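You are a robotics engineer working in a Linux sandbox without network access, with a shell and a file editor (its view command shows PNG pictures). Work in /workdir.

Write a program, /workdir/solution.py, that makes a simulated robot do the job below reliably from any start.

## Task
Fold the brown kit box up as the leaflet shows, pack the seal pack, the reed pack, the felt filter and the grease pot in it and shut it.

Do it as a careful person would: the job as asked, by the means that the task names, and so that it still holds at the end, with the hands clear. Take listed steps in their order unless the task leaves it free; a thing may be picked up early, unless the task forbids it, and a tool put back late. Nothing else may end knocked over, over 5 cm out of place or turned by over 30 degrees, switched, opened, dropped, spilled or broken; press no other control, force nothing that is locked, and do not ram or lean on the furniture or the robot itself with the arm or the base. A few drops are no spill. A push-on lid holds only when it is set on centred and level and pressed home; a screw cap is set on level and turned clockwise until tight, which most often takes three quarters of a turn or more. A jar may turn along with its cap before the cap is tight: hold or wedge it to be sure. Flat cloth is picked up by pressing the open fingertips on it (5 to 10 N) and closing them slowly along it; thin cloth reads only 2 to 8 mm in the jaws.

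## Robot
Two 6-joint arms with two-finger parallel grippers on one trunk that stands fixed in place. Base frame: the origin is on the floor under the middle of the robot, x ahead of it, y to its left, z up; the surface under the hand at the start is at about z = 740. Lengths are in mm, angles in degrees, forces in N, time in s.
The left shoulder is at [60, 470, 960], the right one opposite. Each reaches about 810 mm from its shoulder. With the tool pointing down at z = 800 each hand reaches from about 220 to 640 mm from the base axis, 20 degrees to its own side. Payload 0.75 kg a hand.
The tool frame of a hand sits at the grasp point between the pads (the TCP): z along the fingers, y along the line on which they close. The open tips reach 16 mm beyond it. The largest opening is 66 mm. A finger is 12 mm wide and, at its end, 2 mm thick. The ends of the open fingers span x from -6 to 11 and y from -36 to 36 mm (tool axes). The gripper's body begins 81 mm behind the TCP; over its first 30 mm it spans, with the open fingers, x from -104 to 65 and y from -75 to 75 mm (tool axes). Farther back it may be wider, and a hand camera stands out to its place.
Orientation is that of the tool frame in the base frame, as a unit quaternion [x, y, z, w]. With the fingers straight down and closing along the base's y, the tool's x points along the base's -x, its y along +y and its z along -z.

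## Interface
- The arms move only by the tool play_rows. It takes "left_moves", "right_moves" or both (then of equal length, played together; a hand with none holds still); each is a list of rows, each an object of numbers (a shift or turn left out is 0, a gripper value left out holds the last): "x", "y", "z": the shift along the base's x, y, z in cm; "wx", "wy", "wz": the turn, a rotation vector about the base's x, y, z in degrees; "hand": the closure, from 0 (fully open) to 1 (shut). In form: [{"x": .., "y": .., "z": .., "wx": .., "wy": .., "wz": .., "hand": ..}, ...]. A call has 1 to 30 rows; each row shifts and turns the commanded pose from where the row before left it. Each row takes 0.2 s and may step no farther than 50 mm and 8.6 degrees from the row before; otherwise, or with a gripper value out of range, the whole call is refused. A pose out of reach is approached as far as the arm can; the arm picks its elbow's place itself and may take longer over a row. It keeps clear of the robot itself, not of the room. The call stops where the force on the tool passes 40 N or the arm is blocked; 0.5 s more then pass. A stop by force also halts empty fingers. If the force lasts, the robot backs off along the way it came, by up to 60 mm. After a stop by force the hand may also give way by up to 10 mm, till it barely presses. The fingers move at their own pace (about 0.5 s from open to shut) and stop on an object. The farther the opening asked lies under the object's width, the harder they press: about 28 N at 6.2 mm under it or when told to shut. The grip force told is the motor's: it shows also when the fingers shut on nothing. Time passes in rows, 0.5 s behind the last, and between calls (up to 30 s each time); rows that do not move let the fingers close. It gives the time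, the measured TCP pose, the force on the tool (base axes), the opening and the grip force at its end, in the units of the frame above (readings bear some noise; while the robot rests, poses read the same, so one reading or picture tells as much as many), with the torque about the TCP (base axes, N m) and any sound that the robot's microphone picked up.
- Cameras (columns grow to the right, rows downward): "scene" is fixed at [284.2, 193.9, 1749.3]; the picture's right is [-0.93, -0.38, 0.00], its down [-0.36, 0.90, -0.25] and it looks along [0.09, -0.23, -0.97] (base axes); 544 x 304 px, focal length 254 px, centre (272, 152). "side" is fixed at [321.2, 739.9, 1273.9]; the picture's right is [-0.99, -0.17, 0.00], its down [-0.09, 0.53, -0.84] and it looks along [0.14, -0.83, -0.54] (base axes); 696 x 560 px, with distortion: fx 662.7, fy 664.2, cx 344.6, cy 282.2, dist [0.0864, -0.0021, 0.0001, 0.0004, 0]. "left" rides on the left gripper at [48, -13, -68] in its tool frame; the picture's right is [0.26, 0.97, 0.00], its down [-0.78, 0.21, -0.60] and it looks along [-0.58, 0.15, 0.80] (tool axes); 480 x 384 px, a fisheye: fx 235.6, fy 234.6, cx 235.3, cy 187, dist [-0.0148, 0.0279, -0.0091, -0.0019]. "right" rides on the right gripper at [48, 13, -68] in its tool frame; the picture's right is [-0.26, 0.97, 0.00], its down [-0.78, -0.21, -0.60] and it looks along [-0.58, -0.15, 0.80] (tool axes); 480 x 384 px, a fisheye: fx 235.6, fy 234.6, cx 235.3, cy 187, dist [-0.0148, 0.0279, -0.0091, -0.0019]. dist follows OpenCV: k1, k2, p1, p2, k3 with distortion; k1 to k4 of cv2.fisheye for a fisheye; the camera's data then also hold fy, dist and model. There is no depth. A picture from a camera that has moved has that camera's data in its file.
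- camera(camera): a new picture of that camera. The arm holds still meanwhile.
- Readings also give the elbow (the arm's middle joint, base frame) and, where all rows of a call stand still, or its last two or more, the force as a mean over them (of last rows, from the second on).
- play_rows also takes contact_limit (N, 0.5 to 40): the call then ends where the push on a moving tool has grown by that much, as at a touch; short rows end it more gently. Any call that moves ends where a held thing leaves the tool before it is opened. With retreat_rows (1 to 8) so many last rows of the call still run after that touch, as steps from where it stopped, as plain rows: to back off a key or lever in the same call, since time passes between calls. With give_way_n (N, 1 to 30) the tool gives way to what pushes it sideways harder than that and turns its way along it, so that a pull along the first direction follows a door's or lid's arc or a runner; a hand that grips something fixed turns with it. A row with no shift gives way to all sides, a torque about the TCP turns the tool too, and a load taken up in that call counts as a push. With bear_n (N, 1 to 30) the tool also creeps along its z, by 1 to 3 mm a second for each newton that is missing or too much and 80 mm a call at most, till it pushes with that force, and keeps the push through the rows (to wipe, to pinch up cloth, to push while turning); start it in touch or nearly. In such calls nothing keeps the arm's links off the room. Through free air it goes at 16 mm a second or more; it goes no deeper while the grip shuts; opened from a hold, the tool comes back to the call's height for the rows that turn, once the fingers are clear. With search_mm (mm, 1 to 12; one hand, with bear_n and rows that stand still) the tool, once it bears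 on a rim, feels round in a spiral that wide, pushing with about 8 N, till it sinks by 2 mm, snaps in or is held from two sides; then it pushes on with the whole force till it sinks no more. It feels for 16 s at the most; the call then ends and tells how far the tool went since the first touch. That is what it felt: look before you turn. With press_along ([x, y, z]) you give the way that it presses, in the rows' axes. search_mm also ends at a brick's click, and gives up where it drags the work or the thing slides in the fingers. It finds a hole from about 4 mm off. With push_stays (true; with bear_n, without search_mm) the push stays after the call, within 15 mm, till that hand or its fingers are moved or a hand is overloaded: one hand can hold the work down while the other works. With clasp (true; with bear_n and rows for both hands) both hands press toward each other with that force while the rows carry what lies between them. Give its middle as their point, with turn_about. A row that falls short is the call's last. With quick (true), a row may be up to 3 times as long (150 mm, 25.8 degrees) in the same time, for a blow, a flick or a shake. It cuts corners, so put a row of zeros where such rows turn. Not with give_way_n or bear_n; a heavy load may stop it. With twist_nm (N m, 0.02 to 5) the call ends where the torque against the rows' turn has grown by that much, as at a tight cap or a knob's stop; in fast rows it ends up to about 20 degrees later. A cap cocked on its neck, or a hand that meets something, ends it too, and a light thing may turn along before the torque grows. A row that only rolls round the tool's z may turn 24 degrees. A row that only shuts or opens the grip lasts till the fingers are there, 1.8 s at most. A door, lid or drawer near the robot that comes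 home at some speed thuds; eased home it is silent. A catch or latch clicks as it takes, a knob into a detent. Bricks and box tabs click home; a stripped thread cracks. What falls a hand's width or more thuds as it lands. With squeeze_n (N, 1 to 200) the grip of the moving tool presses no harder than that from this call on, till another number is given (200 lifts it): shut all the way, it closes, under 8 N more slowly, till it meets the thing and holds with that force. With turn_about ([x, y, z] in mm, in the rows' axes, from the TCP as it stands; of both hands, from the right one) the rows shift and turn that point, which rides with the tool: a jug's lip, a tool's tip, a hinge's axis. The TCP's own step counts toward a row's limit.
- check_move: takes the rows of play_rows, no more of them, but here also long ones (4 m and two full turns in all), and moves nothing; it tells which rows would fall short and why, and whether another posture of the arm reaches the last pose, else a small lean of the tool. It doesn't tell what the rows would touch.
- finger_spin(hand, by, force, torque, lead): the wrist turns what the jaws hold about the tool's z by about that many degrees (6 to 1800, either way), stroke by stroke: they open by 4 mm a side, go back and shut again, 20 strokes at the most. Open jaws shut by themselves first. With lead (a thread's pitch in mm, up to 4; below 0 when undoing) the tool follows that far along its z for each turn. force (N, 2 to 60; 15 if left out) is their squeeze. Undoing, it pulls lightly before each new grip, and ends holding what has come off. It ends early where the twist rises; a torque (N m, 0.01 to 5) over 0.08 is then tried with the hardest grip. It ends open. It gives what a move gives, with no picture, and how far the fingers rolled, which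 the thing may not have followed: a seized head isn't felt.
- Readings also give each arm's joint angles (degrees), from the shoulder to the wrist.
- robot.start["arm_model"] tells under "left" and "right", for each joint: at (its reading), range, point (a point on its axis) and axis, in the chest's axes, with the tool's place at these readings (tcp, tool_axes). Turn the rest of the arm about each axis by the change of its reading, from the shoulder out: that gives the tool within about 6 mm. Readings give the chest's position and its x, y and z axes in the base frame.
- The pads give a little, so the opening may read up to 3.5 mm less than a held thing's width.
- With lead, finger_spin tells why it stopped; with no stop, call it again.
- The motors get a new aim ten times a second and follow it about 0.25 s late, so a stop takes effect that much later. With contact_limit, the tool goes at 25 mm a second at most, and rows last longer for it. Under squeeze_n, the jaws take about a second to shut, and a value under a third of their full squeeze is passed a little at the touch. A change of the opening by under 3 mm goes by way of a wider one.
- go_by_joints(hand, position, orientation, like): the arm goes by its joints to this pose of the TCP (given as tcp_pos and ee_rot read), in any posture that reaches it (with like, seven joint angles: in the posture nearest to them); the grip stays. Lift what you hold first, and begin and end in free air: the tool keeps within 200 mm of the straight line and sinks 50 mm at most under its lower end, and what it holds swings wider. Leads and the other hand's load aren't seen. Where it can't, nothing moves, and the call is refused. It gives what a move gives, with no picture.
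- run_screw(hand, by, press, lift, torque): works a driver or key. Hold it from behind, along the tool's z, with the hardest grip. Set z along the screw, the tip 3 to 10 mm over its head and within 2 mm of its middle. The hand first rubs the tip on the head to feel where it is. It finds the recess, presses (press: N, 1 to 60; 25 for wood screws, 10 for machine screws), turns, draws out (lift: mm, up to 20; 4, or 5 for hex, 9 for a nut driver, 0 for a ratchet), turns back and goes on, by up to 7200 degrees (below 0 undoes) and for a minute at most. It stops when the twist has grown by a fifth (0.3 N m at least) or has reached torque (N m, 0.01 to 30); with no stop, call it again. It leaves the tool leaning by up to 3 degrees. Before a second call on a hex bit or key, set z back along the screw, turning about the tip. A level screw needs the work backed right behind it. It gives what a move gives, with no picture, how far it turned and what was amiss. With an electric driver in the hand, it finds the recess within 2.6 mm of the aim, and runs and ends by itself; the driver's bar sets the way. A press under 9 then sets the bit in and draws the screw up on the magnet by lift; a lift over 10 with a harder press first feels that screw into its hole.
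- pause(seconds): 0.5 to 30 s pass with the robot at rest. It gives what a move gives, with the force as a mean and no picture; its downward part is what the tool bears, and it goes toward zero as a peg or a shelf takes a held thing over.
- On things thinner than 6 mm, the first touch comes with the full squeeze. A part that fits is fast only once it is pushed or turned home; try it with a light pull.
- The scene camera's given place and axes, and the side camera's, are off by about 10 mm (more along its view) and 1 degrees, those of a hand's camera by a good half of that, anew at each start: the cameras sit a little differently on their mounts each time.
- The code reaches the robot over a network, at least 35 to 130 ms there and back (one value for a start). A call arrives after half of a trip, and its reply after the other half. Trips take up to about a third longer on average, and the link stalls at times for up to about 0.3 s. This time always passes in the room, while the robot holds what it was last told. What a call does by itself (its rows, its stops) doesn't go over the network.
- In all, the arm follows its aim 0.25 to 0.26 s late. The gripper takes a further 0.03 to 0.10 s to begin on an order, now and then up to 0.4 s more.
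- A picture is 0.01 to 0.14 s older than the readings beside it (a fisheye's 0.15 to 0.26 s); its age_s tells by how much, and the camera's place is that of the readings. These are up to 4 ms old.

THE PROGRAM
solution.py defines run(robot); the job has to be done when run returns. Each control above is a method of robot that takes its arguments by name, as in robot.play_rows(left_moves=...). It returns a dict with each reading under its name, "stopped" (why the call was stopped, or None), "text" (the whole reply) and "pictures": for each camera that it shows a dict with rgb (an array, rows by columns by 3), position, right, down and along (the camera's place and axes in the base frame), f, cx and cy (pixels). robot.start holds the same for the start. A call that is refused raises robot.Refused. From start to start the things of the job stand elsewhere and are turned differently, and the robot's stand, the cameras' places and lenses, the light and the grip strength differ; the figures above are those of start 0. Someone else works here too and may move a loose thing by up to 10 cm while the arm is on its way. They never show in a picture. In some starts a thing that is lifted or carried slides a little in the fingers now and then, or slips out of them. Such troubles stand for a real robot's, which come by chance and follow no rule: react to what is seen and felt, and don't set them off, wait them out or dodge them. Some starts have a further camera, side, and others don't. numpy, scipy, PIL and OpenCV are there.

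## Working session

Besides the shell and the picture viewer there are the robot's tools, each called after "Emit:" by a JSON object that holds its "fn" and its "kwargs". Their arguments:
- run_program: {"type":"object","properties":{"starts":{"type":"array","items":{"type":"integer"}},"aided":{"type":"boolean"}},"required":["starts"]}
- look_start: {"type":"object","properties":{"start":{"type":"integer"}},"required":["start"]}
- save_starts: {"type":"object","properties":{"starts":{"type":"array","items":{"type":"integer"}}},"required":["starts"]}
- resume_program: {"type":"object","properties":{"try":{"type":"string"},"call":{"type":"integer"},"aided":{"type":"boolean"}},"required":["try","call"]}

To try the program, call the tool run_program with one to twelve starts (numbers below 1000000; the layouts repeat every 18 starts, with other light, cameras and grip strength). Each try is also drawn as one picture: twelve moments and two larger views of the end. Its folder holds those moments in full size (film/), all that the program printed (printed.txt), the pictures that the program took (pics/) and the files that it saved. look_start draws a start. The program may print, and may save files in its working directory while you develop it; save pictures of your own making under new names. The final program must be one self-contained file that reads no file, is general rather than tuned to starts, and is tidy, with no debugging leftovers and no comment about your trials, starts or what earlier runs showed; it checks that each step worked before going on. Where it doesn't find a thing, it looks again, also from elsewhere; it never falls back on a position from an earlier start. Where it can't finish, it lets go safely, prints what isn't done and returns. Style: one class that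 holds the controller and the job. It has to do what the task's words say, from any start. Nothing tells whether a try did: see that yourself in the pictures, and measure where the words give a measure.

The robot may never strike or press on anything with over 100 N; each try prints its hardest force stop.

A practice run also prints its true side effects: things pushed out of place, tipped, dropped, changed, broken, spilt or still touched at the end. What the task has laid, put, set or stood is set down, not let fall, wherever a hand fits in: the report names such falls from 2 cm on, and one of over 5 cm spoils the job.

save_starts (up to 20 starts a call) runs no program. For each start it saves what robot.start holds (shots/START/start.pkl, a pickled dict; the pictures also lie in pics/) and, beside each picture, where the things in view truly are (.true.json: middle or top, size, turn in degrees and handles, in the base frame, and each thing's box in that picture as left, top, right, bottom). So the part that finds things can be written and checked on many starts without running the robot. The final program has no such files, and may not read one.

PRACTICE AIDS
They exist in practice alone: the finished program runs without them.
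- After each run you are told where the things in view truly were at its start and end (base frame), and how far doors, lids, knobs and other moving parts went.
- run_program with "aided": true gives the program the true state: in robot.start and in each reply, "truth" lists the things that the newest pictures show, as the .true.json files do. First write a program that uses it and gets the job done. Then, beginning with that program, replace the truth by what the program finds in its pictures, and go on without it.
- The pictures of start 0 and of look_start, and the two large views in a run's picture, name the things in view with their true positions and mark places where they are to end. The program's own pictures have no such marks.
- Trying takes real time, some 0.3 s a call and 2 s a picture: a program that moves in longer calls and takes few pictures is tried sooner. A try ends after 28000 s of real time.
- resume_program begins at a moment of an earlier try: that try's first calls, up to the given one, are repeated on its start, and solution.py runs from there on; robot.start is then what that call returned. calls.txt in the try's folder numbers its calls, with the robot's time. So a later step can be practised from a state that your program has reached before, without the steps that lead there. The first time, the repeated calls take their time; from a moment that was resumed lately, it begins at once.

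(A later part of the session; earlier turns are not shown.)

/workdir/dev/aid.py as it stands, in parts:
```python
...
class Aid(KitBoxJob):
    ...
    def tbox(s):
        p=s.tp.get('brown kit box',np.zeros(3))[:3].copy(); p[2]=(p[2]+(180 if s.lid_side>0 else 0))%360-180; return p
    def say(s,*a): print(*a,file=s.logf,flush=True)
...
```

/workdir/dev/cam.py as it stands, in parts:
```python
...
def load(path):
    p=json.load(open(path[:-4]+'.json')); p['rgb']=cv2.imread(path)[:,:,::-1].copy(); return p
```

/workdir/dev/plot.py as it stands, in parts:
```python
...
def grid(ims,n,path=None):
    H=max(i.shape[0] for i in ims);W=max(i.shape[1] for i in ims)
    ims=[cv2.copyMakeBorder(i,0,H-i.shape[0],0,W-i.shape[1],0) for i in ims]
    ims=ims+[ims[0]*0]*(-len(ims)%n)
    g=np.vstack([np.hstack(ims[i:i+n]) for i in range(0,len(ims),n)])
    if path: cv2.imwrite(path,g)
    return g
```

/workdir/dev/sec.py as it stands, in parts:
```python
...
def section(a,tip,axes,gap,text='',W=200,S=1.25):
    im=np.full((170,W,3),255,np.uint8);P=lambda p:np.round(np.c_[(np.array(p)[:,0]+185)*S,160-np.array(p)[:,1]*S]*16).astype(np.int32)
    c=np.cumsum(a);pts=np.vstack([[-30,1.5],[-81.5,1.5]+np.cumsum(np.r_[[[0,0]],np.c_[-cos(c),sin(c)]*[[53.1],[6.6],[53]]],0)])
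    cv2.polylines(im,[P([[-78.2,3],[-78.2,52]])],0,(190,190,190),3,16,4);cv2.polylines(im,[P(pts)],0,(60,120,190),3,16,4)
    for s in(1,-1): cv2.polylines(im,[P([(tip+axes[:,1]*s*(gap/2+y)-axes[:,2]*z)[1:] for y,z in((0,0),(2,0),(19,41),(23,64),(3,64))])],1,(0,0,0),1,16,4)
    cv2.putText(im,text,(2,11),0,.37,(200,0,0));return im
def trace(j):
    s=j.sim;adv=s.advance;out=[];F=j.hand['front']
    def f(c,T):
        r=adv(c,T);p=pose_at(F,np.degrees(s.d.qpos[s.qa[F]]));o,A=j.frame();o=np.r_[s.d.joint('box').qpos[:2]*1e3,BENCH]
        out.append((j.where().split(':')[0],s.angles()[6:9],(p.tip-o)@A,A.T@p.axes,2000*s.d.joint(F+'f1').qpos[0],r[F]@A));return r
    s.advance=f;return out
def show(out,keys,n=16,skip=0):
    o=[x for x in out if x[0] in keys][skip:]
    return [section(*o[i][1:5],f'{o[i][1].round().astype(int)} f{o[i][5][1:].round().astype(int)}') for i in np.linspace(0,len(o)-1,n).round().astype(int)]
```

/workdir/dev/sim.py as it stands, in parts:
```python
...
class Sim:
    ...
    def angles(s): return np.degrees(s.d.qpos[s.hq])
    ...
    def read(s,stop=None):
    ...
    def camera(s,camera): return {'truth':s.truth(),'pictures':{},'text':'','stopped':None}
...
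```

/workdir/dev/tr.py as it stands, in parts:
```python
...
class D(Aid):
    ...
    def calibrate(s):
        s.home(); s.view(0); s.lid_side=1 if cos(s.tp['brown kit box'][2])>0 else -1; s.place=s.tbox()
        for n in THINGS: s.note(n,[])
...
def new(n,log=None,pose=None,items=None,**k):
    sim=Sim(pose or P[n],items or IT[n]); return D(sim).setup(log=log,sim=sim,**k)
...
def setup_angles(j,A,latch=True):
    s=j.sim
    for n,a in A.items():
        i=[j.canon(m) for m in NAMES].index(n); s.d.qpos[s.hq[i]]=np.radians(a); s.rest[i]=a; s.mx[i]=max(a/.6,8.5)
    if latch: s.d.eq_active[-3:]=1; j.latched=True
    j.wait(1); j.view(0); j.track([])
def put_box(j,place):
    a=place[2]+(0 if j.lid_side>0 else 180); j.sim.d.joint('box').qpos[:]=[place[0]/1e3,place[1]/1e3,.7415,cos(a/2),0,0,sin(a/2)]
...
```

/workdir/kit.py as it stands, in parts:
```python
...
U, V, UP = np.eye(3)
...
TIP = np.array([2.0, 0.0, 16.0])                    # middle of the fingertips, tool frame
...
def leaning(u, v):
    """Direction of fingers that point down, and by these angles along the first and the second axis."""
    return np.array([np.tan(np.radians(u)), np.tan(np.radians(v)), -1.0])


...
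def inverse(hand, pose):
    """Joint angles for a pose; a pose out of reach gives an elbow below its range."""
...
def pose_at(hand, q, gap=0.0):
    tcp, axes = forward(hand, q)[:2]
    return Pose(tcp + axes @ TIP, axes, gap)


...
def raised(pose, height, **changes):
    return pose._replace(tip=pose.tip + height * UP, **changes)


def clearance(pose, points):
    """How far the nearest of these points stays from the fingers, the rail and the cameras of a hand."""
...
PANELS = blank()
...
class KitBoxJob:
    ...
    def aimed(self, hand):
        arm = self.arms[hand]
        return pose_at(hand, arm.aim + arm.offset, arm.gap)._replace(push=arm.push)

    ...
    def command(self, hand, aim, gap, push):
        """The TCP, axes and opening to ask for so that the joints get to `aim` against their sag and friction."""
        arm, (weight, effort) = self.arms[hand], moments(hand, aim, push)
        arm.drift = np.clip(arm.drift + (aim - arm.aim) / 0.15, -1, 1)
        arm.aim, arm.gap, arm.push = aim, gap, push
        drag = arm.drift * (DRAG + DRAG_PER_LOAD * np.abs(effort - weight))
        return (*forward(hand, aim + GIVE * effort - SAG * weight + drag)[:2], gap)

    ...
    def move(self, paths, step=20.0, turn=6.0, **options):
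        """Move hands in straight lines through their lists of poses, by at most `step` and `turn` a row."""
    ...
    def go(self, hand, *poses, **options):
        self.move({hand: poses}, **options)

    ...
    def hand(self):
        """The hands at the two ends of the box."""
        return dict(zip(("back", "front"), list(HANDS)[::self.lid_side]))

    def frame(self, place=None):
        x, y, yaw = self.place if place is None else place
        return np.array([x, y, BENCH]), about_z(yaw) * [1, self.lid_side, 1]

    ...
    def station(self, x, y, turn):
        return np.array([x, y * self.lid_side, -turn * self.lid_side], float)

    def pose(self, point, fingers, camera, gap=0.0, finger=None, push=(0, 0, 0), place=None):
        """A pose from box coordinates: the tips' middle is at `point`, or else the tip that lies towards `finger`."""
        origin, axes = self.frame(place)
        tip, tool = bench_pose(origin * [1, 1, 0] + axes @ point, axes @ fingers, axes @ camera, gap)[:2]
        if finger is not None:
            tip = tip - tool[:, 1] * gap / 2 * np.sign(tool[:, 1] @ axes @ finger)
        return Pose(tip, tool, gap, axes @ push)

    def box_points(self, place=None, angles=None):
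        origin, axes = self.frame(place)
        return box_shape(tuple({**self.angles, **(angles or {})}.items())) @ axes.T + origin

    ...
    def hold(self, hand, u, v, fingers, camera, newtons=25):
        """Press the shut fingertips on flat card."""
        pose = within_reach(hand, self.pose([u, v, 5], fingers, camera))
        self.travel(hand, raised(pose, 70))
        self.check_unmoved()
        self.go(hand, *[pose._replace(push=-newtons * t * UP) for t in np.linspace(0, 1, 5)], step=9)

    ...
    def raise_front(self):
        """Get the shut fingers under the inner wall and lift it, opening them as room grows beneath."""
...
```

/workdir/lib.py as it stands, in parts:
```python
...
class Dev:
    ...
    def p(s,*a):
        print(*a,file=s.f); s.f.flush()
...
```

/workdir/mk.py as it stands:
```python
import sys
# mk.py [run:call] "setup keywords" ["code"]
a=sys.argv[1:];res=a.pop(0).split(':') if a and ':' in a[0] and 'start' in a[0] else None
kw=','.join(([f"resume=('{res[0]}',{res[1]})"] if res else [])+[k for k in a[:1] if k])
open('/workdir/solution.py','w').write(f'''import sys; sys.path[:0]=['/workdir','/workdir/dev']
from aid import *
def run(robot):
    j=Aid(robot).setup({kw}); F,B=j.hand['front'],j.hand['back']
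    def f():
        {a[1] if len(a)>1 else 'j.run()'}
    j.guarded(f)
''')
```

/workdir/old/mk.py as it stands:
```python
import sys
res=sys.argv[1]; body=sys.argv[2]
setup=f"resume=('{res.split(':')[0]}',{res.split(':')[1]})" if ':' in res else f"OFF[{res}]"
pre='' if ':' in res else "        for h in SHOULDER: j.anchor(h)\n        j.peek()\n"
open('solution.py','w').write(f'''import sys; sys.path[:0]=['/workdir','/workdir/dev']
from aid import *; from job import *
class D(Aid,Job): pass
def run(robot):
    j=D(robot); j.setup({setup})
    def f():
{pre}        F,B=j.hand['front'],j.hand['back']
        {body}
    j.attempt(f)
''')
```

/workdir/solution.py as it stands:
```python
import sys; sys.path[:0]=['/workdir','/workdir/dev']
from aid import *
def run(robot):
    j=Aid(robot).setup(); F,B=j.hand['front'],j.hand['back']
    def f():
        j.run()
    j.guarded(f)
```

```bash
cd /workdir && cat > dev/x2.py <<'E'
from aid import *
def A(j,v,z,gap,lift=0,lean=-2,out=0): return j.pose([0,v,z],leaning(0,lean),-U,gap,push=lift*UP-out*V)
def pk(j,tag=''):
    j.robot.camera(camera='scene');a=np.array([j.true[k][0] for k in('front wall','wall top','inner wall')])
    j.say('   >>',tag,a)
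def a(j,F):
    pk(j)
    for sq,push in ((9,8),(9,16),(9,22),(9,28),(5,28)):
        j.go(F,*[A(j,-78,21,0,-push)]*5,squeeze_n=sq);pk(j,(sq,push))
        if j.heard.count('click')>1: break
    j.go(F,A(j,-78,21,0),*[A(j,-78,21,36)]*3,squeeze_n=200);pk(j)
E
python3 mk.py 060_start34:282 "" "import x2; x2.a(j,F)"
```

```text
(no output)
```

Emit:
{"fn": "resume_program", "kwargs": {"try": "060_start34", "call": 282, "aided": true}}

```text
start 34: the program ran to its end; ended at 647 s after 13 calls; force stops 0; side effects: kit box is still touched; kit box inner is still touched; picture: runs/061_start34/film.png
truly, at the start (base frame, mm): brown kit box middle [490.0, -49.0, 741.0], turned 9.0 degrees; seal pack middle [655.0, 361.0, 750.0], turned -167.0 degrees; brown kit box inside top [490.0, -47.0, 743.0], turned 9.0 degrees; reed pack middle [536.0, 344.0, 749.0], turned -92.0 degrees; felt filter middle [443.0, -321.0, 750.0], turned 115.0 degrees; grease pot middle [339.0, -278.0, 750.0], turned 98.0 degrees; brown kit box left lid wing middle [349.0, 145.0, 741.0], turned to 0.0 degrees (shut 90.0, open 0.0); brown kit box left back ear middle [356.0, 38.0, 741.0], turned to 0.0 degrees (shut 90.0, open 0.0); brown kit box lid middle [455.0, 160.0, 741.0], turned to 0.0 degrees (shut 90.0, open 0.0); brown kit box left front ear middle [391.0, -174.0, 741.0], turned to -0.0 degrees (shut 90.0, open 0.0); brown kit box lid flap middle [439.0, 257.0, 741.0], turned to 0.0 degrees (shut 90.0, open 0.0); brown kit box left side middle [373.0, -68.0, 741.0], turned to 0.0 degrees (shut 90.0, open 0.0); brown kit box back wall middle [472.0, 58.0, 741.0], turned to -0.0 degrees (shut 90.0, open 0.0); brown kit box front wall middle [508.0,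 -156.0, 741.0], turned to -0.0 degrees (shut 90.0, open 0.0); brown kit box wall top middle [513.0, -185.0, 741.0], turned to -0.0 degrees (shut 90.0, open 0.0); brown kit box right lid wing middle [561.0, 180.0, 741.0], turned to 0.0 degrees (shut 90.0, open 0.0)
truly, at the end (base frame, mm): brown kit box middle [432.0, -53.0, 741.0], turned 1.0 degrees; seal pack middle [655.0, 361.0, 750.0], turned -167.0 degrees; brown kit box inside top [432.0, -51.0, 743.0], turned 1.0 degrees; reed pack middle [550.0, 365.0, 749.0], turned -92.0 degrees; felt filter middle [500.0, -340.0, 750.0], turned 115.0 degrees; grease pot middle [337.0, -341.0, 750.0], turned 99.0 degrees; brown kit box front wall middle [433.0, -135.0, 768.0], turned to 88.5 degrees (shut 90.0, open 0.0); brown kit box inner wall middle [432.0, -120.0, 775.0], turned to 104.7 degrees (shut 90.0, open 0.0); brown kit box wall top middle [433.0, -133.0, 797.0], turned to 52.9 degrees (shut 90.0, open 0.0); brown kit box back wall middle [430.0, 55.0, 741.0], turned to 0.1 degrees (shut 90.0, open 0.0); brown kit box right front ear middle [496.0, -130.0, 769.0], turned to 89.5 degrees (shut 90.0, open 0.0); brown kit box left front ear middle [369.0, -132.0, 769.0], turned to 89.5 degrees (shut 90.0, open 0.0); brown kit box left side middle [339.0, -54.0, 768.0], turned to 88.1 degrees (shut 90.0, open 0.0); brown kit box left back ear middle [329.0, 52.0, 768.0], turned to -18.5 degrees (shut 90.0, open 0.0); brown kit box right side middle [524.0, -52.0, 768.0], turned to 88.1 degrees (shut 90.0, open 0.0); brown kit box right back ear middle [541.0, 50.0, 767.0], turned to -38.8 degrees (shut 90.0, open 0.0)
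truly, parts that move: brown kit box left lid wing turns from 90 (shut) to 0 (open) degrees: 0 at the start, 0 to 0.1 on the way, 0.1 at the end; brown kit box left back ear turns from 90 (shut) to 0 (open) degrees: 0 at the start, -38.8 to 0 on the way, -18.5 at the end; brown kit box lid turns from 90 (shut) to 0 (open) degrees: 0 at the start, -0.1 to 0.2 on the way, -0.1 at the end; brown kit box left front ear turns from 90 (shut) to 0 (open) degrees: -0 at the start, -38.8 to 143.1 on the way, 89.5 at the end; brown kit box lid flap turns from 90 (shut) to 0 (open) degrees: 0 at the start, 0 to 0 on the way, 0 at the end; brown kit box left side turns from 90 (shut) to 0 (open) degrees: 0 at the start, 0 to 149.3 on the way, 88.1 at the end; brown kit box back wall turns from 90 (shut) to 0 (open) degrees: -0 at the start, -0.4 to 0.2 on the way, 0.1 at the end; brown kit box front wall turns from 90 (shut) to 0 (open) degrees: -0 at the start, -0 to 91.2 on the way, 88.5 at the end
```

```bash
cd /workdir && ./R
```

```text
 >> [90.5 60.1 179.5]
#284 - F [2 -79 25] e [2.3 -1 3.6] f [12 7 7] g8.4
 >> (9, 8) [90.5 60.4 179.5]
#286 - F [3 -79 24] e [2.6 -1.4 3.1] f [10 7 13] g8.4
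 >> (9, 16) [90.5 60.8 179.5]
#288 - F [3 -79 24] e [2.6 -1.4 3.1] f [6 4 12] g8.4
 >> (9, 22) [90.4 61 179.6]
#290 - F [3 -79 25] e [2.6 -1.3 3.5] f [10 7 14] g8.4
 >> (9, 28) [90.4 61.1 179.6]
#292 - F [1 -79 23] e [1.4 -1.5 2.2] f [8 6 9] g8.7
 >> (5, 28) [90.4 61.1 179.5]
#294 - F [-0 -79 24] e [-0.2 -0.9 2.6] f [2 2 -3] g36.9
 >> [88.5 52.9 157.6]
@ end 295 647.1 1
```

```bash
cd /workdir && tail -13 runs/061_start34/calls.txt | cut -c1-200; python3 - <<'E'
import sys; sys.path[:0]=['/workdir/dev']
from aid import *
S=pickle.load(open('runs/061_start34/snaps.pkl','rb'))
for n,s in S.items():
    r=s['reading'];a=s['arms']['right']
    print(n,a.command[0]-r['right_tcp_pos'],r['right_wrist_force'],r['right_ft_torque'],r['right_finger_force'],r['right_joint angles'])
print(S[290]['reading']['text'][-400:])
E
```

```text
283 637.3 s camera
284 638.9 s play_rows
285 639.0 s camera
286 640.5 s play_rows
287 640.6 s camera
288 642.1 s play_rows
289 642.2 s camera
290 643.8 s play_rows
291 643.9 s camera
292 645.4 s play_rows
293 645.5 s camera
294 647.1 s play_rows
295 647.1 s camera
284 [ 0.9  3.7 10.3] [11.4, 7.6, 6.6] [-0.18, 0.2, -0.02] 11.4 [42.8, 45.5, 0.0, 74.3, -3.9, 63.7, 43.3]
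286 [-3.   0.5 -0.5] [10.0, 7.6, 13.3] [-0.09, 0.21, -0.03] 11.7 [42.7, 45.4, 0.0, 74.6, -3.8, 63.3, 43.3]
288 [-4.6 -0.6 -3. ] [6.4, 4.5, 11.6] [-0.04, 0.04, 0.02] 11.3 [42.6, 45.4, 0.0, 74.6, -3.5, 63.3, 43.0]
290 [-6.  -1.8 -5.2] [9.9, 7.5, 14.2] [-0.02, 0.21, -0.04] 11.7 [42.6, 45.3, 0.0, 74.7, -3.5, 63.2, 43.1]
292 [-5.5 -1.8 -4.8] [8.1, 6.2, 9.4] [-0.13, 0.11, 0.02] 7.3 [42.6, 45.4, 0.0, 74.8, -3.3, 63.2, 43.0]
294 [ 7.4  6.7 22.4] [1.6, 2.1, -2.6] [0.15, -0.06, -0.01] 0.9 [42.8, 45.4, 0.0, 74.7, -3.4, 63.6, 43.3]
2]
right_mean force: [10.09, 7.58, 14.43]
right_ft_torque: [-0.02, 0.21, -0.04]
right_opening: 8.4
right_finger_force: 11.7
right_joint angles: [42.6, 45.3, 0.0, 74.7, -3.5, 63.2, 43.1]
right_elbow: [247.8, -297.1, 1129.1]
right joints allow a turn about the tool's z of: [130.0, -210.0]
chest position: [-0.3, 0.2, 959.9]
chest axes: [[1.0, 0.0, 0.0004], [0.0, 1.0, -0.0001], [-0.0004, 0.0001, 1.0]]
```

```bash
cd /workdir && cat >> dev/x2.py <<'E'
def a(j,F):
    for sq,z,push in ((9,20,0),(9,18,6),(9,16,10),(9,14,14),(9,12,16),(9,10,18),(5,8,18)):
        j.go(F,*[A(j,-78,z,0,-push)]*3,squeeze_n=sq);pk(j,(sq,z,push))
        if j.heard.count('click')>1: break
    j.go(F,A(j,-78,21,0),*[A(j,-78,21,36)]*3,squeeze_n=200);pk(j)
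E
python3 mk.py 060_start34:282 "" "import x2; x2.a(j,F)"
```

```text
(no output)
```

Emit:
{"fn": "resume_program", "kwargs": {"try": "060_start34", "call": 282, "aided": true}}

```text
start 34: the program ran to its end; ended at 648 s after 16 calls; force stops 0; side effects: kit box is still touched; kit box inner is still touched; picture: runs/062_start34/film.png
truly, at the start (base frame, mm): brown kit box middle [490.0, -49.0, 741.0], turned 9.0 degrees; seal pack middle [655.0, 361.0, 750.0], turned -167.0 degrees; brown kit box inside top [490.0, -47.0, 743.0], turned 9.0 degrees; reed pack middle [536.0, 344.0, 749.0], turned -92.0 degrees; felt filter middle [443.0, -321.0, 750.0], turned 115.0 degrees; grease pot middle [339.0, -278.0, 750.0], turned 98.0 degrees; brown kit box left lid wing middle [349.0, 145.0, 741.0], turned to 0.0 degrees (shut 90.0, open 0.0); brown kit box left back ear middle [356.0, 38.0, 741.0], turned to 0.0 degrees (shut 90.0, open 0.0); brown kit box lid middle [455.0, 160.0, 741.0], turned to 0.0 degrees (shut 90.0, open 0.0); brown kit box left front ear middle [391.0, -174.0, 741.0], turned to -0.0 degrees (shut 90.0, open 0.0); brown kit box lid flap middle [439.0, 257.0, 741.0], turned to 0.0 degrees (shut 90.0, open 0.0); brown kit box left side middle [373.0, -68.0, 741.0], turned to 0.0 degrees (shut 90.0, open 0.0); brown kit box back wall middle [472.0, 58.0, 741.0], turned to -0.0 degrees (shut 90.0, open 0.0); brown kit box front wall middle [508.0, -156.0, 741.0], turned to -0.0 degrees (shut 90.0, open 0.0); brown kit box wall top middle [513.0, -185.0, 741.0], turned to -0.0 degrees (shut 90.0, open 0.0); brown kit box right lid wing middle [561.0, 180.0, 741.0], turned to 0.0 degrees (shut 90.0, open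 0.0)
truly, at the end (base frame, mm): brown kit box middle [431.0, -53.0, 741.0], turned 1.0 degrees; seal pack middle [655.0, 361.0, 750.0], turned -167.0 degrees; brown kit box inside top [431.0, -51.0, 743.0], turned 1.0 degrees; reed pack middle [550.0, 365.0, 749.0], turned -92.0 degrees; felt filter middle [500.0, -340.0, 750.0], turned 115.0 degrees; grease pot middle [337.0, -341.0, 750.0], turned 99.0 degrees; brown kit box front wall middle [432.0, -135.0, 768.0], turned to 89.2 degrees (shut 90.0, open 0.0); brown kit box inner wall middle [432.0, -122.0, 774.0], turned to 110.6 degrees (shut 90.0, open 0.0); brown kit box wall top middle [432.0, -133.0, 797.0], turned to 52.5 degrees (shut 90.0, open 0.0); brown kit box back wall middle [430.0, 55.0, 742.0], turned to 0.3 degrees (shut 90.0, open 0.0); brown kit box left side middle [339.0, -54.0, 768.0], turned to 88.0 degrees (shut 90.0, open 0.0); brown kit box left back ear middle [329.0, 52.0, 768.0], turned to -18.5 degrees (shut 90.0, open 0.0); brown kit box right side middle [524.0, -52.0, 768.0], turned to 88.1 degrees (shut 90.0, open 0.0); brown kit box right back ear middle [541.0, 49.0, 767.0], turned to -38.8 degrees (shut 90.0, open 0.0); brown kit box lid middle [429.0, 158.0, 742.0], turned to -0.3 degrees (shut 90.0, open 0.0); brown kit box left lid wing middle [322.0, 161.0, 742.0], turned to 0.1 degrees (shut 90.0, open 0.0)
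truly, parts that move: brown kit box left lid wing turns from 90 (shut) to 0 (open) degrees: 0 at the start, 0 to 0.1 on the way, 0.1 at the end; brown kit box left back ear turns from 90 (shut) to 0 (open) degrees: 0 at the start, -18.5 to 0 on the way, -18.5 at the end; brown kit box lid turns from 90 (shut) to 0 (open) degrees: 0 at the start, -0.3 to 0 on the way, -0.3 at the end; brown kit box left front ear turns from 90 (shut) to 0 (open) degrees: -0 at the start, -0 to -0 on the way, -0 at the end; brown kit box lid flap turns from 90 (shut) to 0 (open) degrees: 0 at the start, 0 to 0 on the way, 0 at the end; brown kit box left side turns from 90 (shut) to 0 (open) degrees: 0 at the start, 0 to 88.1 on the way, 88 at the end; brown kit box back wall turns from 90 (shut) to 0 (open) degrees: -0 at the start, -0 to 0.3 on the way, 0.3 at the end; brown kit box front wall turns from 90 (shut) to 0 (open) degrees: -0 at the start, -0 to 90.5 on the way, 89.2 at the end
```

```bash
cd /workdir && ./R
```

```text
#283 - F [2 -79 24] e [2.1 -1.5 4.1] f [9 6 7] g8.4
 >> (9, 20, 0) [90.5 60.4 179.5]
#285 - F [3 -79 23] e [2.7 -0.9 5.2] f [3 1 15] g8.7
 >> (9, 18, 6) [90.5 60.8 179.5]
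#287 - F [2 -79 20] e [2.3 -1.3 4.1] f [3 1 16] g8.7
 >> (9, 16, 10) [90.5 61 179.6]
#289 - F [2 -80 17] e [2.3 -1.5 3.3] f [-2 -3 14] g8.7
 >> (9, 14, 14) [90.4 61.1 179.6]
#291 - F [2 -79 16] e [1.9 -1.5 3.5] f [1 1 15] g8.7
 >> (9, 12, 16) [90.4 61.2 179.6]
#293 - F [1 -79 12] e [0.7 -0.8 2.4] f [6 5 14] g8.7
 >> (9, 10, 18) [90.4 61.3 179.5]
#295 - F [-4 -80 3] e [-3.6 -1.5 -4.5] f [-4 -2 10] g9.1
 >> (5, 8, 18) [90.4 61.3 179.5]
#297 - F [-4 -80 14] e [-3.7 -2.1 -6.7] f [-2 2 -7] g36.5
 >> [89.2 52.5 163.1]
@ end 298 648.1 1
```

```bash
cd /workdir && grep -n -i -E "broken|yield|rest|friction" dev/sim.py | cut -c1-260 | head -14; for n in 34 36 32 24 22 31; do echo == $n; ./S 060 $n 'inner wall [0-9]' | head -3 | sed 's/.*\] //' | tr '\n' ';'; grep -E 'prise:877' runs/060_start$n/log.txt | awk -v a=$(./S 060 $n '^@6' | head -1 | sed 's/.*#\([0-9]*\) .*/\1/') '{n=substr($1,2)+0} n>a&&n<a+60' | sed 's/  */ /g; s/.* e /e/; s/ f .*//' | tr '\n' ' '; echo; done
```

```text
35:        j=f'<joint name="{n}" axis="{ax[0]} {ax[1]} 0" range="-90 176" damping="{L*3e-5}" armature="{L*1e-6}" frictionloss="{L*2e-5}" solreflimit=".004 1"/>' if par else '<joint name="box" type="free" armature=".0005"/>'
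36:        return f'<body name="{n}" pos="{f3([*(h-o),0])}">{j}<geom name="{n}" {g} density="170" friction="{mu}" rgba=".75 .58 .38 1"/>'+''.join(body(c,h) for c in PAN if PAN[c][0]==n)+'</body>'
43:        J=lambda i,a:f'<joint name="{h}{i}" axis="{a}" armature="{KP[i]*.0015}" damping="{KP[i]*.07}" frictionloss="{FR[i]}" solimpfriction=".999 .9999 .001" solreffriction=".004 1"/>'
52:    items=''.join(f'<body name="{n}"><freejoint name="{n}"/><geom name="{n}" type="{t}" size="{f3(s)}" mass=".03" rgba="{c} 1" condim="4" friction=".5 .004"/></body>' for n,(t,s,c) in ITEMS.items())
53:    return f'''<mujoco><option timestep=".002" integrator="implicitfast" cone="elliptic" impratio="20" noslip_iterations="4"/><default><geom solref=".006 1" solimp=".97 .995 .001"/><default class="r"><geom friction=".9" rgba=".3 .3 .33 1"/></default></defau
54:<asset>{''.join(mesh)}</asset><worldbody><geom name="bench" type="box" pos=".6 0 .72" size=".36 .8 .02" friction="{mub}" rgba=".3 .55 .42 1"/><geom name="plate" type="box" pos=".06 0 .815" size=".15 .6 .025" rgba=".4 .4 .4 1"/>{box}{arms}{items}</worldbody>
68:        s.rest=np.zeros(len(NAMES));s.mx=s.rest+8.5;s.cmd={};s.hits={};s.film=[];s.sound=''
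89:            s.rest=np.clip(s.rest,a-y,a+np.minimum(y,30));s.rest+=np.maximum(np.minimum(.6*a,a-8.5)-s.rest,0)*.02/6
90:            s.m.jnt_stiffness[s.hj]=s.My*(.88+np.minimum(s.mx,90)/180)/np.radians(y);s.m.qpos_spring[s.hq]=np.radians(s.rest)
134:        s.advance(s.d.ctrl.copy(),.3);a=s.angles();s.rest+=np.maximum(np.minimum(.6*a,a-8.5)-s.rest,0)*(1-np.exp(-seconds/6));s.d.time+=seconds-.6;s.advance(s.d.ctrl.copy(),.3);return s.read()
== 34
front wall -1/1 inner wall 22/20;front wall 52/52 inner wall 178/106;front wall 52/52 inner wall 178/106;e[-9.4 16. -2.2] e[-3.2 6.5 -2.2] 
== 36
front wall -0/0 inner wall 19/18;front wall 49/52 inner wall 178/103;front wall 51/52 inner wall 178/103;e[-3.2 10.2 0.2] e[-5.7 13.1 -1.4] e[-4.9 13. -0.8] 
== 32
front wall 1/5 inner wall 25/19;front wall 89/90 inner wall 178/179;front wall 89/90 inner wall 178/179;e[ 0.8 6.4 -0.4] 
== 24
front wall -1/0 inner wall 27/26;front wall 52/51 inner wall 57/57;front wall 53/52 inner wall 178/108;e[-4.1 15.9 3.2] e[-4.4 16.2 3.3] e[3.3 6.8 5.8] 
== 22
front wall 1/4 inner wall 25/19;front wall 62/38 inner wall 31/29;front wall 51/41 inner wall 20/37;e[-8.1 16. -0.7] e[ 2.3 1.6 -0.7] 
== 31
front wall 2/5 inner wall 27/21;front wall 89/90 inner wall 178/178;front wall 89/90 inner wall 178/178;e[2.4 3. 0. ] 
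```

```bash
cd /workdir && sed -n 66,68p dev/sim.py | cut -c1-200; sed -n 87,88p dev/sim.py | cut -c1-200; python3 - <<'E'
import sys; sys.path[:0]=['/workdir/dev']
from aid import *
for n in (20,23,27,25,30,31,32,22,24,34,36):
    S=pickle.load(open(f'runs/060_start{n}/snaps.pkl','rb'));o=[];last=None
    for k,s in S.items():
        if s['stepno']==6 and 'wall top' in s['true']:
            t=[round(s['true'][p][0]) for p in('front wall','wall top','inner wall')];t[2]-=t[1]
            if (last is None or np.abs(np.subtract(t,last)).max()>3) and any(t): o.append(t);last=t
    print(n,o[:7])
E
```

```text
        s.qa={h:np.array([m.joint(f'{h}{i}').qposadr[0] for i in range(6)]) for h in SH};s.va={h:np.array([m.joint(f'{h}{i}').dofadr[0] for i in range(6)]) for h in SH};s.ca={'left':0,'right':7}
        s.hq=np.array([m.joint(n).qposadr[0] for n in NAMES]);s.hj=np.array([m.joint(n).id for n in NAMES]);s.My=np.array([PAN[n][4] for n in NAMES])*my/1000
        s.rest=np.zeros(len(NAMES));s.mx=s.rest+8.5;s.cmd={};s.hits={};s.film=[];s.sound=''
            d.ctrl[:]=c0+(c1-c0)*(i+1)/n
            a=s.angles();s.mx=np.maximum(s.mx,a);y=.47*s.mx+4.5
20 [[4, 20, 1]]
23 [[7, 14, 5], [90, 77, 102]]
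27 [[0, 0, 1], [6, 18, 2]]
25 [[9, 15, 5], [90, 70, 108], [89, 71, 103]]
30 [[4, 20, 2], [90, 70, 108], [52, 56, 60], [45, 56, 64], [90, 78, 101]]
31 [[5, 17, 4], [90, 70, 108], [89, 71, 104], [89, 73, 99]]
32 [[0, 0, 1], [5, 18, 1], [90, 73, 106]]
22 [[4, 17, 2], [38, 21, 8], [41, 27, 10], [90, 77, 102]]
24 [[0, 1, 0], [0, 24, 2], [51, 35, 22], [52, 42, 66], [35, 31, 53], [43, 32, 54], [52, 41, 70]]
34 [[1, 17, 3], [52, 36, 70], [36, 27, 56], [43, 28, 58], [52, 36, 71], [36, 27, 57], [44, 28, 57]]
36 [[0, 1, 0], [0, 6, 12], [52, 32, 71], [38, 24, 56], [52, 32, 73], [38, 25, 57], [43, 26, 60]]
```

```bash
cd /workdir && cat > /tmp/g1.py <<'E'
import sys; sys.path[:0]=['/workdir/dev']
from aid import *
def body(p):
    P=[]
    for b in np.arange(0,90,8):
        for sx in(-1,0,1):
            for sy in(-1,1): P.append([2+sx*min(6+.37*b,28),sy*(p.gap/2+min(2+.41*b,23)),16-b])
    for z in range(-72,-170,-12): P+=[[x,y,z] for x in(-28,0,28) for y in range(-75,76,15) if z>-115 or abs(y)<31]
    for z in range(-65,-125,-12): P+=[[x,y,z] for x in(35,50,65) for y in(-24,0,24)]
    for z in range(-90,-140,-12): P+=[[x,y,z] for x in(-50,-68,-86,-104) for y in(-24,0,24)]
    return p.tip+(np.array(P)-TIP)@p.axes.T
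j=KitBoxJob.__new__(KitBoxJob);j.angles={n:0. for n in PANELS};j.angles.update({'far side':90,'near side':90,'far back ear':-25,'near back ear':-25})
from scipy.spatial.distance import cdist
for j.lid_side in(1,):
  j.place=j.station(454,-60,0);F,B=j.hand['front'],j.hand['back']
  for uf in (25,45):
    f=j.pose([uf,-78,13],leaning(0,-2),-U,8);print('F',inverse(F,f),'holder',inverse(B,j.pose([0,52,5],leaning(8,-33),-V)))
    for lu,lv,cam in ((0,-62,U),(0,-62,-U),(20,-62,U),(20,-62,-U),(15,-56,-V),(25,-56,-V),(25,-50,-V)):
        b=j.pose([-60,-88,54],leaning(lu,lv),cam)
        print(uf,lu,lv,cam,inverse(B,b).round(),'gap',cdist(body(f),body(b)).min().round(),'box',clearance(b,j.box_points()[:,0,0]).round())
E
python3 /tmp/g1.py
```

```text
F [38.9 51.3 64.9 -1.7 65.1 39.6] holder [ -44.3   51.5   74.4  -37.1   30.4 -103.4]
25 0 -62 [1. 0. 0.] [ -52.   60.   63.  -89.   33. -162.] gap 5.0 box 3.0
25 0 -62 [-1. -0. -0.] [-52.  60.  62. -87.  33.  17.] gap 5.0 box 7.0
25 20 -62 [1. 0. 0.] [ -56.   57.   71. -109.   22. -143.] gap 7.0 box -16.0
25 20 -62 [-1. -0. -0.] [ -55.   57.   70. -108.   22.   36.] gap 7.0 box -13.0
25 15 -56 [-0. -1. -0.] [-55.  56.  67. -82.  20. -66.] gap 3.0 box 8.0
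25 25 -56 [-0. -1. -0.] [-58.  55.  70. -98.  13. -44.] gap 3.0 box 6.0
25 25 -50 [-0. -1. -0.] [-59.  55.  68. -50.  10. -92.] gap 8.0 box 6.0
F [37.6 54.8 57.9 -1.7 68.6 38.2] holder [ -44.3   51.5   74.4  -37.1   30.4 -103.4]
45 0 -62 [1. 0. 0.] [ -52.   60.   63.  -89.   33. -162.] gap 16.0 box 3.0
45 0 -62 [-1. -0. -0.] [-52.  60.  62. -87.  33.  17.] gap 5.0 box 7.0
45 20 -62 [1. 0. 0.] [ -56.   57.   71. -109.   22. -143.] gap 26.0 box -16.0
45 20 -62 [-1. -0. -0.] [ -55.   57.   70. -108.   22.   36.] gap 11.0 box -13.0
45 15 -56 [-0. -1. -0.] [-55.  56.  67. -82.  20. -66.] gap 13.0 box 8.0
45 25 -56 [-0. -1. -0.] [-58.  55.  70. -98.  13. -44.] gap 21.0 box 6.0
45 25 -50 [-0. -1. -0.] [-59.  55.  68. -50.  10. -92.] gap 20.0 box 6.0
```

```bash
cd /workdir && cat >> dev/x2.py <<'E'
def Rr(j,v,z,lean,gap,inward,down,u=0): return j.pose([u,v,z],leaning(0,lean),-U,gap,-V,inward*V-down*UP)
def foot(j,v,z,out=0,lift=0,u=-20): return j.pose([u,v,z],leaning(6,-47),-V,push=lift*UP-out*V)
def pk(j,tag=''):
    j.robot.camera(camera='scene');a=np.array([j.true[k][0] for k in('front wall','wall top','inner wall','far front ear','far side')])
    j.say('   >>',tag,a.round(),j.tbox())
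def roll(j,F,T,n=8):
    for pair in zip(T,T[1:]):
        j.go(F,*[Rr(j,*s) for s in np.linspace(*pair,n)],step=8);pk(j)
def b(j,F,B):
    pk(j);roll(j,F,ROLL[:4]+[(-83,14,30,30,6,4)])
    j.go(B,raised(j.aimed(B),2,push=np.zeros(3)),foot(j,-20,30),foot(j,-35,24));pk(j)
    j.move({B:[foot(j,-50,16,5),foot(j,-60,10,8)],F:[Rr(j,-83,14,30,32,6,2),Rr(j,-83,16,33,38,8,0)]},step=4);pk(j)
    j.move({B:[foot(j,-68,14,16,5)]*3,F:[Rr(j,-83,15,33,38,14,4)]*3},step=2);pk(j)
    j.move({B:[foot(j,-68,14,7)],F:[Rr(j,-83,28,57,36,6,0)]});pk(j)
    for d,z in ((8,22),(16,21),(24,20)):
        j.move({B:[foot(j,-68,z-9,7,-4)]*3,F:[Rr(j,-83,z,57,36,6,d)]*3});pk(j)
E
cat /tmp/s2.py
```

```text
import sys; sys.path[:0]=['/workdir/dev']
from tr import *; from sec import *
ims=[]
for st in ((5,14,14),(47,63,58),(46,48,10)):
    j=new(3,log='/tmp/s.log',items=[(495,500,0),(653,500,0),(459,-500,0),(387,-500,0)]);j.calibrate();put_box(j,j.station(*FOR_FRONT))
    A={'far side':86,'near side':86,'far front ear':85,'near front ear':85};A.update(zip(('front wall','wall top','inner wall'),st))
    setup_angles(j,A,False);o=trace(j)
    try: j.fold_front();print(st,'ok')
    except Setback as e: print(st,e)
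    print(max(np.linalg.norm(x[5]) for x in o),{k:sum(x[0]==k for x in o) for k in('roll_front','hook_tabs','steady')},[l for l in open('/tmp/s.log') if '!!' in l])
    ims+=show(o,('roll_front',),8,12)
grid(ims,8,'/workdir/tmp/a.png')
```

```bash
cd /workdir && cat dev/sec.py | cut -c1-220; sed -i 's/foot(j,-68/foot(j,-69.5/g' dev/x2.py
```

```text
"""Side sections of the front wall and the front hand."""
from aid import *; from plot import grid
def section(a,tip,axes,gap,text='',W=200,S=1.25):
    im=np.full((170,W,3),255,np.uint8);P=lambda p:np.round(np.c_[(np.array(p)[:,0]+185)*S,160-np.array(p)[:,1]*S]*16).astype(np.int32)
    c=np.cumsum(a);pts=np.vstack([[-30,1.5],[-81.5,1.5]+np.cumsum(np.r_[[[0,0]],np.c_[-cos(c),sin(c)]*[[53.1],[6.6],[53]]],0)])
    cv2.polylines(im,[P([[-78.2,3],[-78.2,52]])],0,(190,190,190),3,16,4);cv2.polylines(im,[P(pts)],0,(60,120,190),3,16,4)
    for s in(1,-1): cv2.polylines(im,[P([(tip+axes[:,1]*s*(gap/2+y)-axes[:,2]*z)[1:] for y,z in((0,0),(2,0),(19,41),(23,64),(3,64))])],1,(0,0,0),1,16,4)
    cv2.putText(im,text,(2,11),0,.37,(200,0,0));return im
def trace(j):
    s=j.sim;adv=s.advance;out=[];F=j.hand['front']
    def f(c,T):
        r=adv(c,T);p=pose_at(F,np.degrees(s.d.qpos[s.qa[F]]));o,A=j.frame();o=np.r_[s.d.joint('box').qpos[:2]*1e3,BENCH]
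        out.append((j.where().split(':')[0],s.angles()[6:9],(p.tip-o)@A,A.T@p.axes,2000*s.d.joint(F+'f1').qpos[0],r[F]@A));return r
    s.advance=f;return out
def show(out,keys,n=16,skip=0):
    o=[x for x in out if x[0] in keys][skip:]
    return [section(*o[i][1:5],f'{o[i][1].round().astype(int)} f{o[i][5][1:].round().astype(int)}') for i in np.linspace(0,len(o)-1,n).round().astype(int)]
```

```bash
cd /workdir && python3 - <<'E'
t=open('dev/sec.py').read()
t=t.replace("def section(a,tip,axes,gap,text='',W=200,S=1.25):","def section(a,tip,axes,gap,text='',b=None,W=200,S=1.25):")
t=t.replace("    cv2.putText(im,text","    if b is not None: cv2.polylines(im,[P([(b[0]+b[1]@[x,0,-z])[1:] for x,z in((-6,0),(6,0),(28,60),(28,81),(63,81),(63,100),(-28,100),(-28,60))])],1,(0,140,0),1,16,4)\n    cv2.putText(im,text")
t=t.replace("r[F]@A));return r","r[F]@A,((q.tip-o)@A,A.T@q.axes)));return r").replace("o,A=j.frame();","o,A=j.frame();B=j.hand['back'];q=pose_at(B,np.degrees(s.d.qpos[s.qa[B]]));")
t=t.replace(""".astype(int)}') for i""",""".astype(int)}',o[i][6]) for i""")
open('dev/sec.py','w').write(t)
E
cat > /tmp/s3.py <<'E'
import sys; sys.path[:0]=['/workdir/dev']
from tr import *; from sec import *; import x2
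j=new(3,log='/tmp/s.log',items=[(495,500,0),(653,500,0),(459,-500,0),(387,-500,0)]);j.calibrate();put_box(j,j.station(*FOR_FRONT))
A={'far side':86,'near side':86,'far front ear':85,'near front ear':85};A.update(zip(('front wall','wall top','inner wall'),(5,14,14)))
setup_angles(j,A,False);F,B=j.hand['front'],j.hand['back']
j.hold(B,0,52,leaning(8,-33),-V,20);j.raise_front();o=trace(j);x2.pk=lambda *a:0
x2.b(j,F,B);print([l for l in open('/tmp/s.log') if '!!' in l])
grid(show(o,('-',),18,12),6,'/workdir/tmp/a.png')
E
python3 /tmp/s3.py
```

```text
Traceback (most recent call last):
  File "/tmp/s3.py", line 7, in <module>
    x2.b(j,F,B);print([l for l in open('/tmp/s.log') if '!!' in l])
    ~~~~^^^^^^^
  File "/workdir/dev/x2.py", line 26, in b
    pk(j);roll(j,F,ROLL[:4]+[(-83,14,30,30,6,4)])
          ~~~~^^^^^^^^^^^^^^^^^^^^^^^^^^^^^^^^^^^
  File "/workdir/dev/x2.py", line 24, in roll
    j.go(F,*[Rr(j,*s) for s in np.linspace(*pair,n)],step=8);pk(j)
    ~~~~^^^^^^^^^^^^^^^^^^^^^^^^^^^^^^^^^^^^^^^^^^^^^^^^^^^^
  File "/workdir/kit.py", line 584, in go
    self.move({hand: poses}, **options)
    ~~~~~~~~~^^^^^^^^^^^^^^^^^^^^^^^^^^
  File "/workdir/kit.py", line 581, in move
    self.play(tracks, **options)
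    ~~~~~~~~~^^^^^^^^^^^^^^^^^^^
  File "/workdir/dev/aid.py", line 48, in play
    try: super().play(tracks,**o)
         ~~~~~~~~~~~~^^^^^^^^^^^^
  File "/workdir/kit.py", line 566, in play
    raise Setback(f"a move was stopped: {stopped}")
kit.Setback: a move was stopped: the force on the tool passed its limit {'left': array([-0.3,  2. , 16.3]), 'right': array([-14. , -20.1,  29.4])}
```

View /workdir/tmp/a.png

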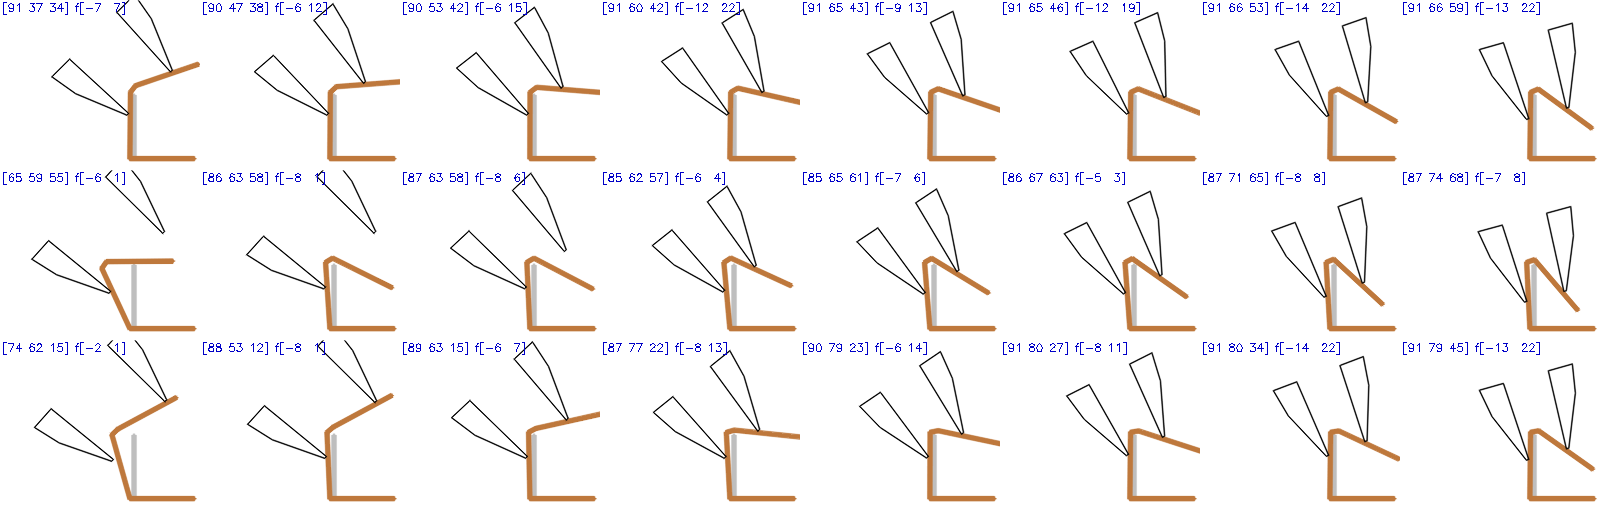

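```bash
cd /workdir && cat > /tmp/s4.py <<'E'
import sys; sys.path[:0]=['/workdir/dev']
from tr import *; from sec import *; import x2, mujoco
for sd in (86,90):
    j=new(3,log='/tmp/s.log',items=[(495,500,0),(653,500,0),(459,-500,0),(387,-500,0)]);j.calibrate();put_box(j,j.station(*FOR_FRONT))
    A={'far side':sd,'near side':sd,'far front ear':85,'near front ear':85};A.update(zip(('front wall','wall top','inner wall'),(5,14,14)))
    setup_angles(j,A,False);F,B=j.hand['front'],j.hand['back'];s=j.sim
    j.hold(B,0,52,leaning(8,-33),-V,20);j.raise_front()
    def pk(*a):
        o=[]
        for i in range(s.d.ncon):
            c=s.d.contact[i];f=np.zeros(6);mujoco.mj_contactForce(s.m,s.d,i,f)
            if f[0]>2 and 'bench' not in (s.gn[c.geom1],s.gn[c.geom2]): o.append(f'{s.gn[c.geom1]}/{s.gn[c.geom2]} {f[0]:.0f} z{c.pos[2]*1e3-740:.0f}')
        print(s.angles()[:9].round(),o)
    x2.pk=pk
    try: x2.roll(j,F,ROLL[:4])
    except Setback as e: print(e)
E
python3 /tmp/s4.py | cut -c1-330; grep -n "^PAN\|PAN\[.*\]=" dev/sim.py | cut -c1-420 | head -3
```

```text
[86. 92. -0. 86. 92. -0. 91. 32. 27.] ['base/left finger1 14 z3', 'base/left finger-1 3 z3', 'front wall/right front ear 3 z53', 'front wall/left front ear 3 z53', 'inner wall/right finger1 4 z81']
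[86. 92. -0. 86. 92. -0. 90. 52. 42.] ['base/left finger1 14 z3', 'base/left finger-1 3 z3', 'front wall/right finger-1 9 z38', 'front wall/right finger-1 9 z38', 'inner wall/right finger1 13 z59']
[87. 94. -0. 87. 94. -0. 91. 64. 44.] ['base/left finger1 14 z3', 'base/left finger-1 3 z3', 'front wall/right front ear 4 z53', 'wall top/right front ear 7 z55', 'front wall/left front ear 4 z53', 'wall top/left front ear 7 z55', 'inner wall/right finger1 11 z52']
[89. 90. -0. 89. 90. -0. 91. 33. 27.] ['base/left finger1 14 z3', 'base/left finger-1 3 z3', 'front wall/right front ear 3 z53', 'front wall/left front ear 3 z53', 'inner wall/right finger1 2 z80', 'inner wall/right finger1 2 z81']
[89. 90.  0. 89. 90.  0. 90. 53. 39.] ['base/left finger1 14 z3', 'base/left finger-1 3 z3', 'front wall/right finger-1 9 z38', 'front wall/right finger-1 9 z38', 'inner wall/right finger1 13 z59']
[89. 90.  0. 89. 90.  0. 91. 71. 37.] ['base/left finger1 14 z3', 'base/left finger-1 3 z3', 'front wall/right front ear 3 z53', 'front wall/left front ear 3 z53', 'inner wall/right finger1 9 z51']
25:PAN=panels(); NAMES=list(PAN)[1:]
36:        return f'<body name="{n}" pos="{f3([*(h-o),0])}">{j}<geom name="{n}" {g} density="170" friction="{mu}" rgba=".75 .58 .38 1"/>'+''.join(body(c,h) for c in PAN if PAN[c][0]==n)+'</body>'
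```

```bash
cd /workdir && for n in 20 23 27 25 30 31 32 22 24 34 36; do echo -n "$n "; awk '/^@4 /{exit} /fold_up:893/{sub(/.* e /,""); sub(/ g.*/,""); e=$0} /^@  box.* side .*ear/{sub(/.*\] /,""); split($0,a," "); printf "%s %s %s | ", a[1],a[3],e}' runs/060_start$n/log.txt | sed 's/  */ /g; s/\. /  /g; s/\.\]/]/g; s/  */ /g; s/\[ /[/g'; echo; done
```

```text
20 far 96/nan [1 2.9 6.7] f [10 -2 18] | near 89/90 [-3 2.1 4.5] f [-17 10 16] | 
23 far 96/95 [3 0.4 7.2] f [11 1 17] | near 91/91 [-3.4 0.7 5.5] f [-14 7 17] | 
27 near 21/21 | near 93/93 [-6 -2.4 5.2] f [-20 9 19] | far 95/nan [2.3 -0.4 6.1] f [17 6 14] | 
25 near 20/19 | near 93/92 [-3 0.2 5.1] f [-19 -6 19] | far 96/nan [2 0.1 5.5] f [15 5 15] | 
30 far 96/nan [0.3 2.6 8.5] f [11 4 20] | near 89/90 [0.8 -0.4 6.6] f [-17 10 18] | 
31 far 96/nan [1.1 0.4 7.6] f [16 -11 14] | near 90/92 [-0.5 -1.3 4.6] f [-18 -11 22] | 
32 near 88/88 [-1 1 7] f [-16 6 15] | far 95/nan [3.7 -0.4 6.2] f [16 4 13] | 
22 far 95/nan [1.9 -0.2 5.2] f [12 3 15] | near 89/89 [-0.8 -1.3 4.5] f [-17 11 16] | 
24 near 88/88 [0.4 1 6.2] f [-16 3 16] | far 96/nan [4 0.2 7.7] f [13 2 16] | 
34 near 90/89 [-1.5 -1.5 5.8] f [-16 -4 16] | far 96/nan [1.9 -1.6 7 ] f [14 3 15] | 
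36 near 91/90 [-1.2 2 6.3] f [-22 -5 18] | far 96/nan [3 0.9 7.1] f [17 4 17] | 
```

```bash
cd /workdir && python3 - <<'E'
import sys; sys.path[:0]=['/workdir/dev']
from aid import *
for n in (20,23,27,25,30,31,32,22,24,34,36):
    S=pickle.load(open(f'runs/060_start{n}/snaps.pkl','rb'));o=[];last=None
    for k,s in S.items():
        if s['stepno'] in(4,5,6):
            t=[s['true'].get(p,[0])[0] for p in('near side','far side')]
            if (last is None or np.abs(np.subtract(t,last)).max()>.6): o.append(f"{s['stepno']}:{t[0]}/{t[1]}");last=t
    print(n,*o[:6])
E
```

```text
20 4:90.2/89.4 5:90.2/85.0 6:87.1/85.0
23 4:91.3/89.6 5:91.3/86.3 6:86.7/86.3 6:89.8/86.3 6:89.8/89.8
27 4:89.4/0.1 4:89.4/94.9 5:89.4/87.7 6:86.5/87.7
25 4:89.2/0.1 4:89.2/94.7 4:89.2/90.4 5:89.2/87.1 6:86.9/87.1 6:90.2/87.1
30 4:90.0/90.1 5:89.9/86.8 6:85.4/86.8 6:90.1/86.8 6:90.1/90.1
31 4:91.9/89.0 5:91.9/85.4 6:86.7/85.4 6:90.0/85.4 6:90.0/90.0
32 4:88.4/0.1 4:88.4/94.3 5:88.4/85.9 6:84.4/85.9 6:89.2/85.9 6:89.2/89.5
22 4:89.2/89.3 5:88.9/84.7 6:85.4/84.7 6:85.5/85.4 6:85.5/89.6 6:89.7/89.6
24 4:88.4/0.1 4:88.4/94.6 5:88.3/85.7 6:85.3/85.7 6:85.4/86.5 6:88.5/86.5
34 4:88.9/0.3 4:88.9/94.5 4:88.8/89.8 5:88.8/84.7 6:85.0/84.7 6:88.1/84.8
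36 4:89.2/0.1 4:89.2/95.2 5:89.2/84.9 6:85.9/84.9 6:88.0/85.0 6:88.0/88.1
```

```bash
cd /workdir && python3 mk.py 060_start31:288 "" "import x2; x2.a(j,F)"
```

```text
(no output)
```

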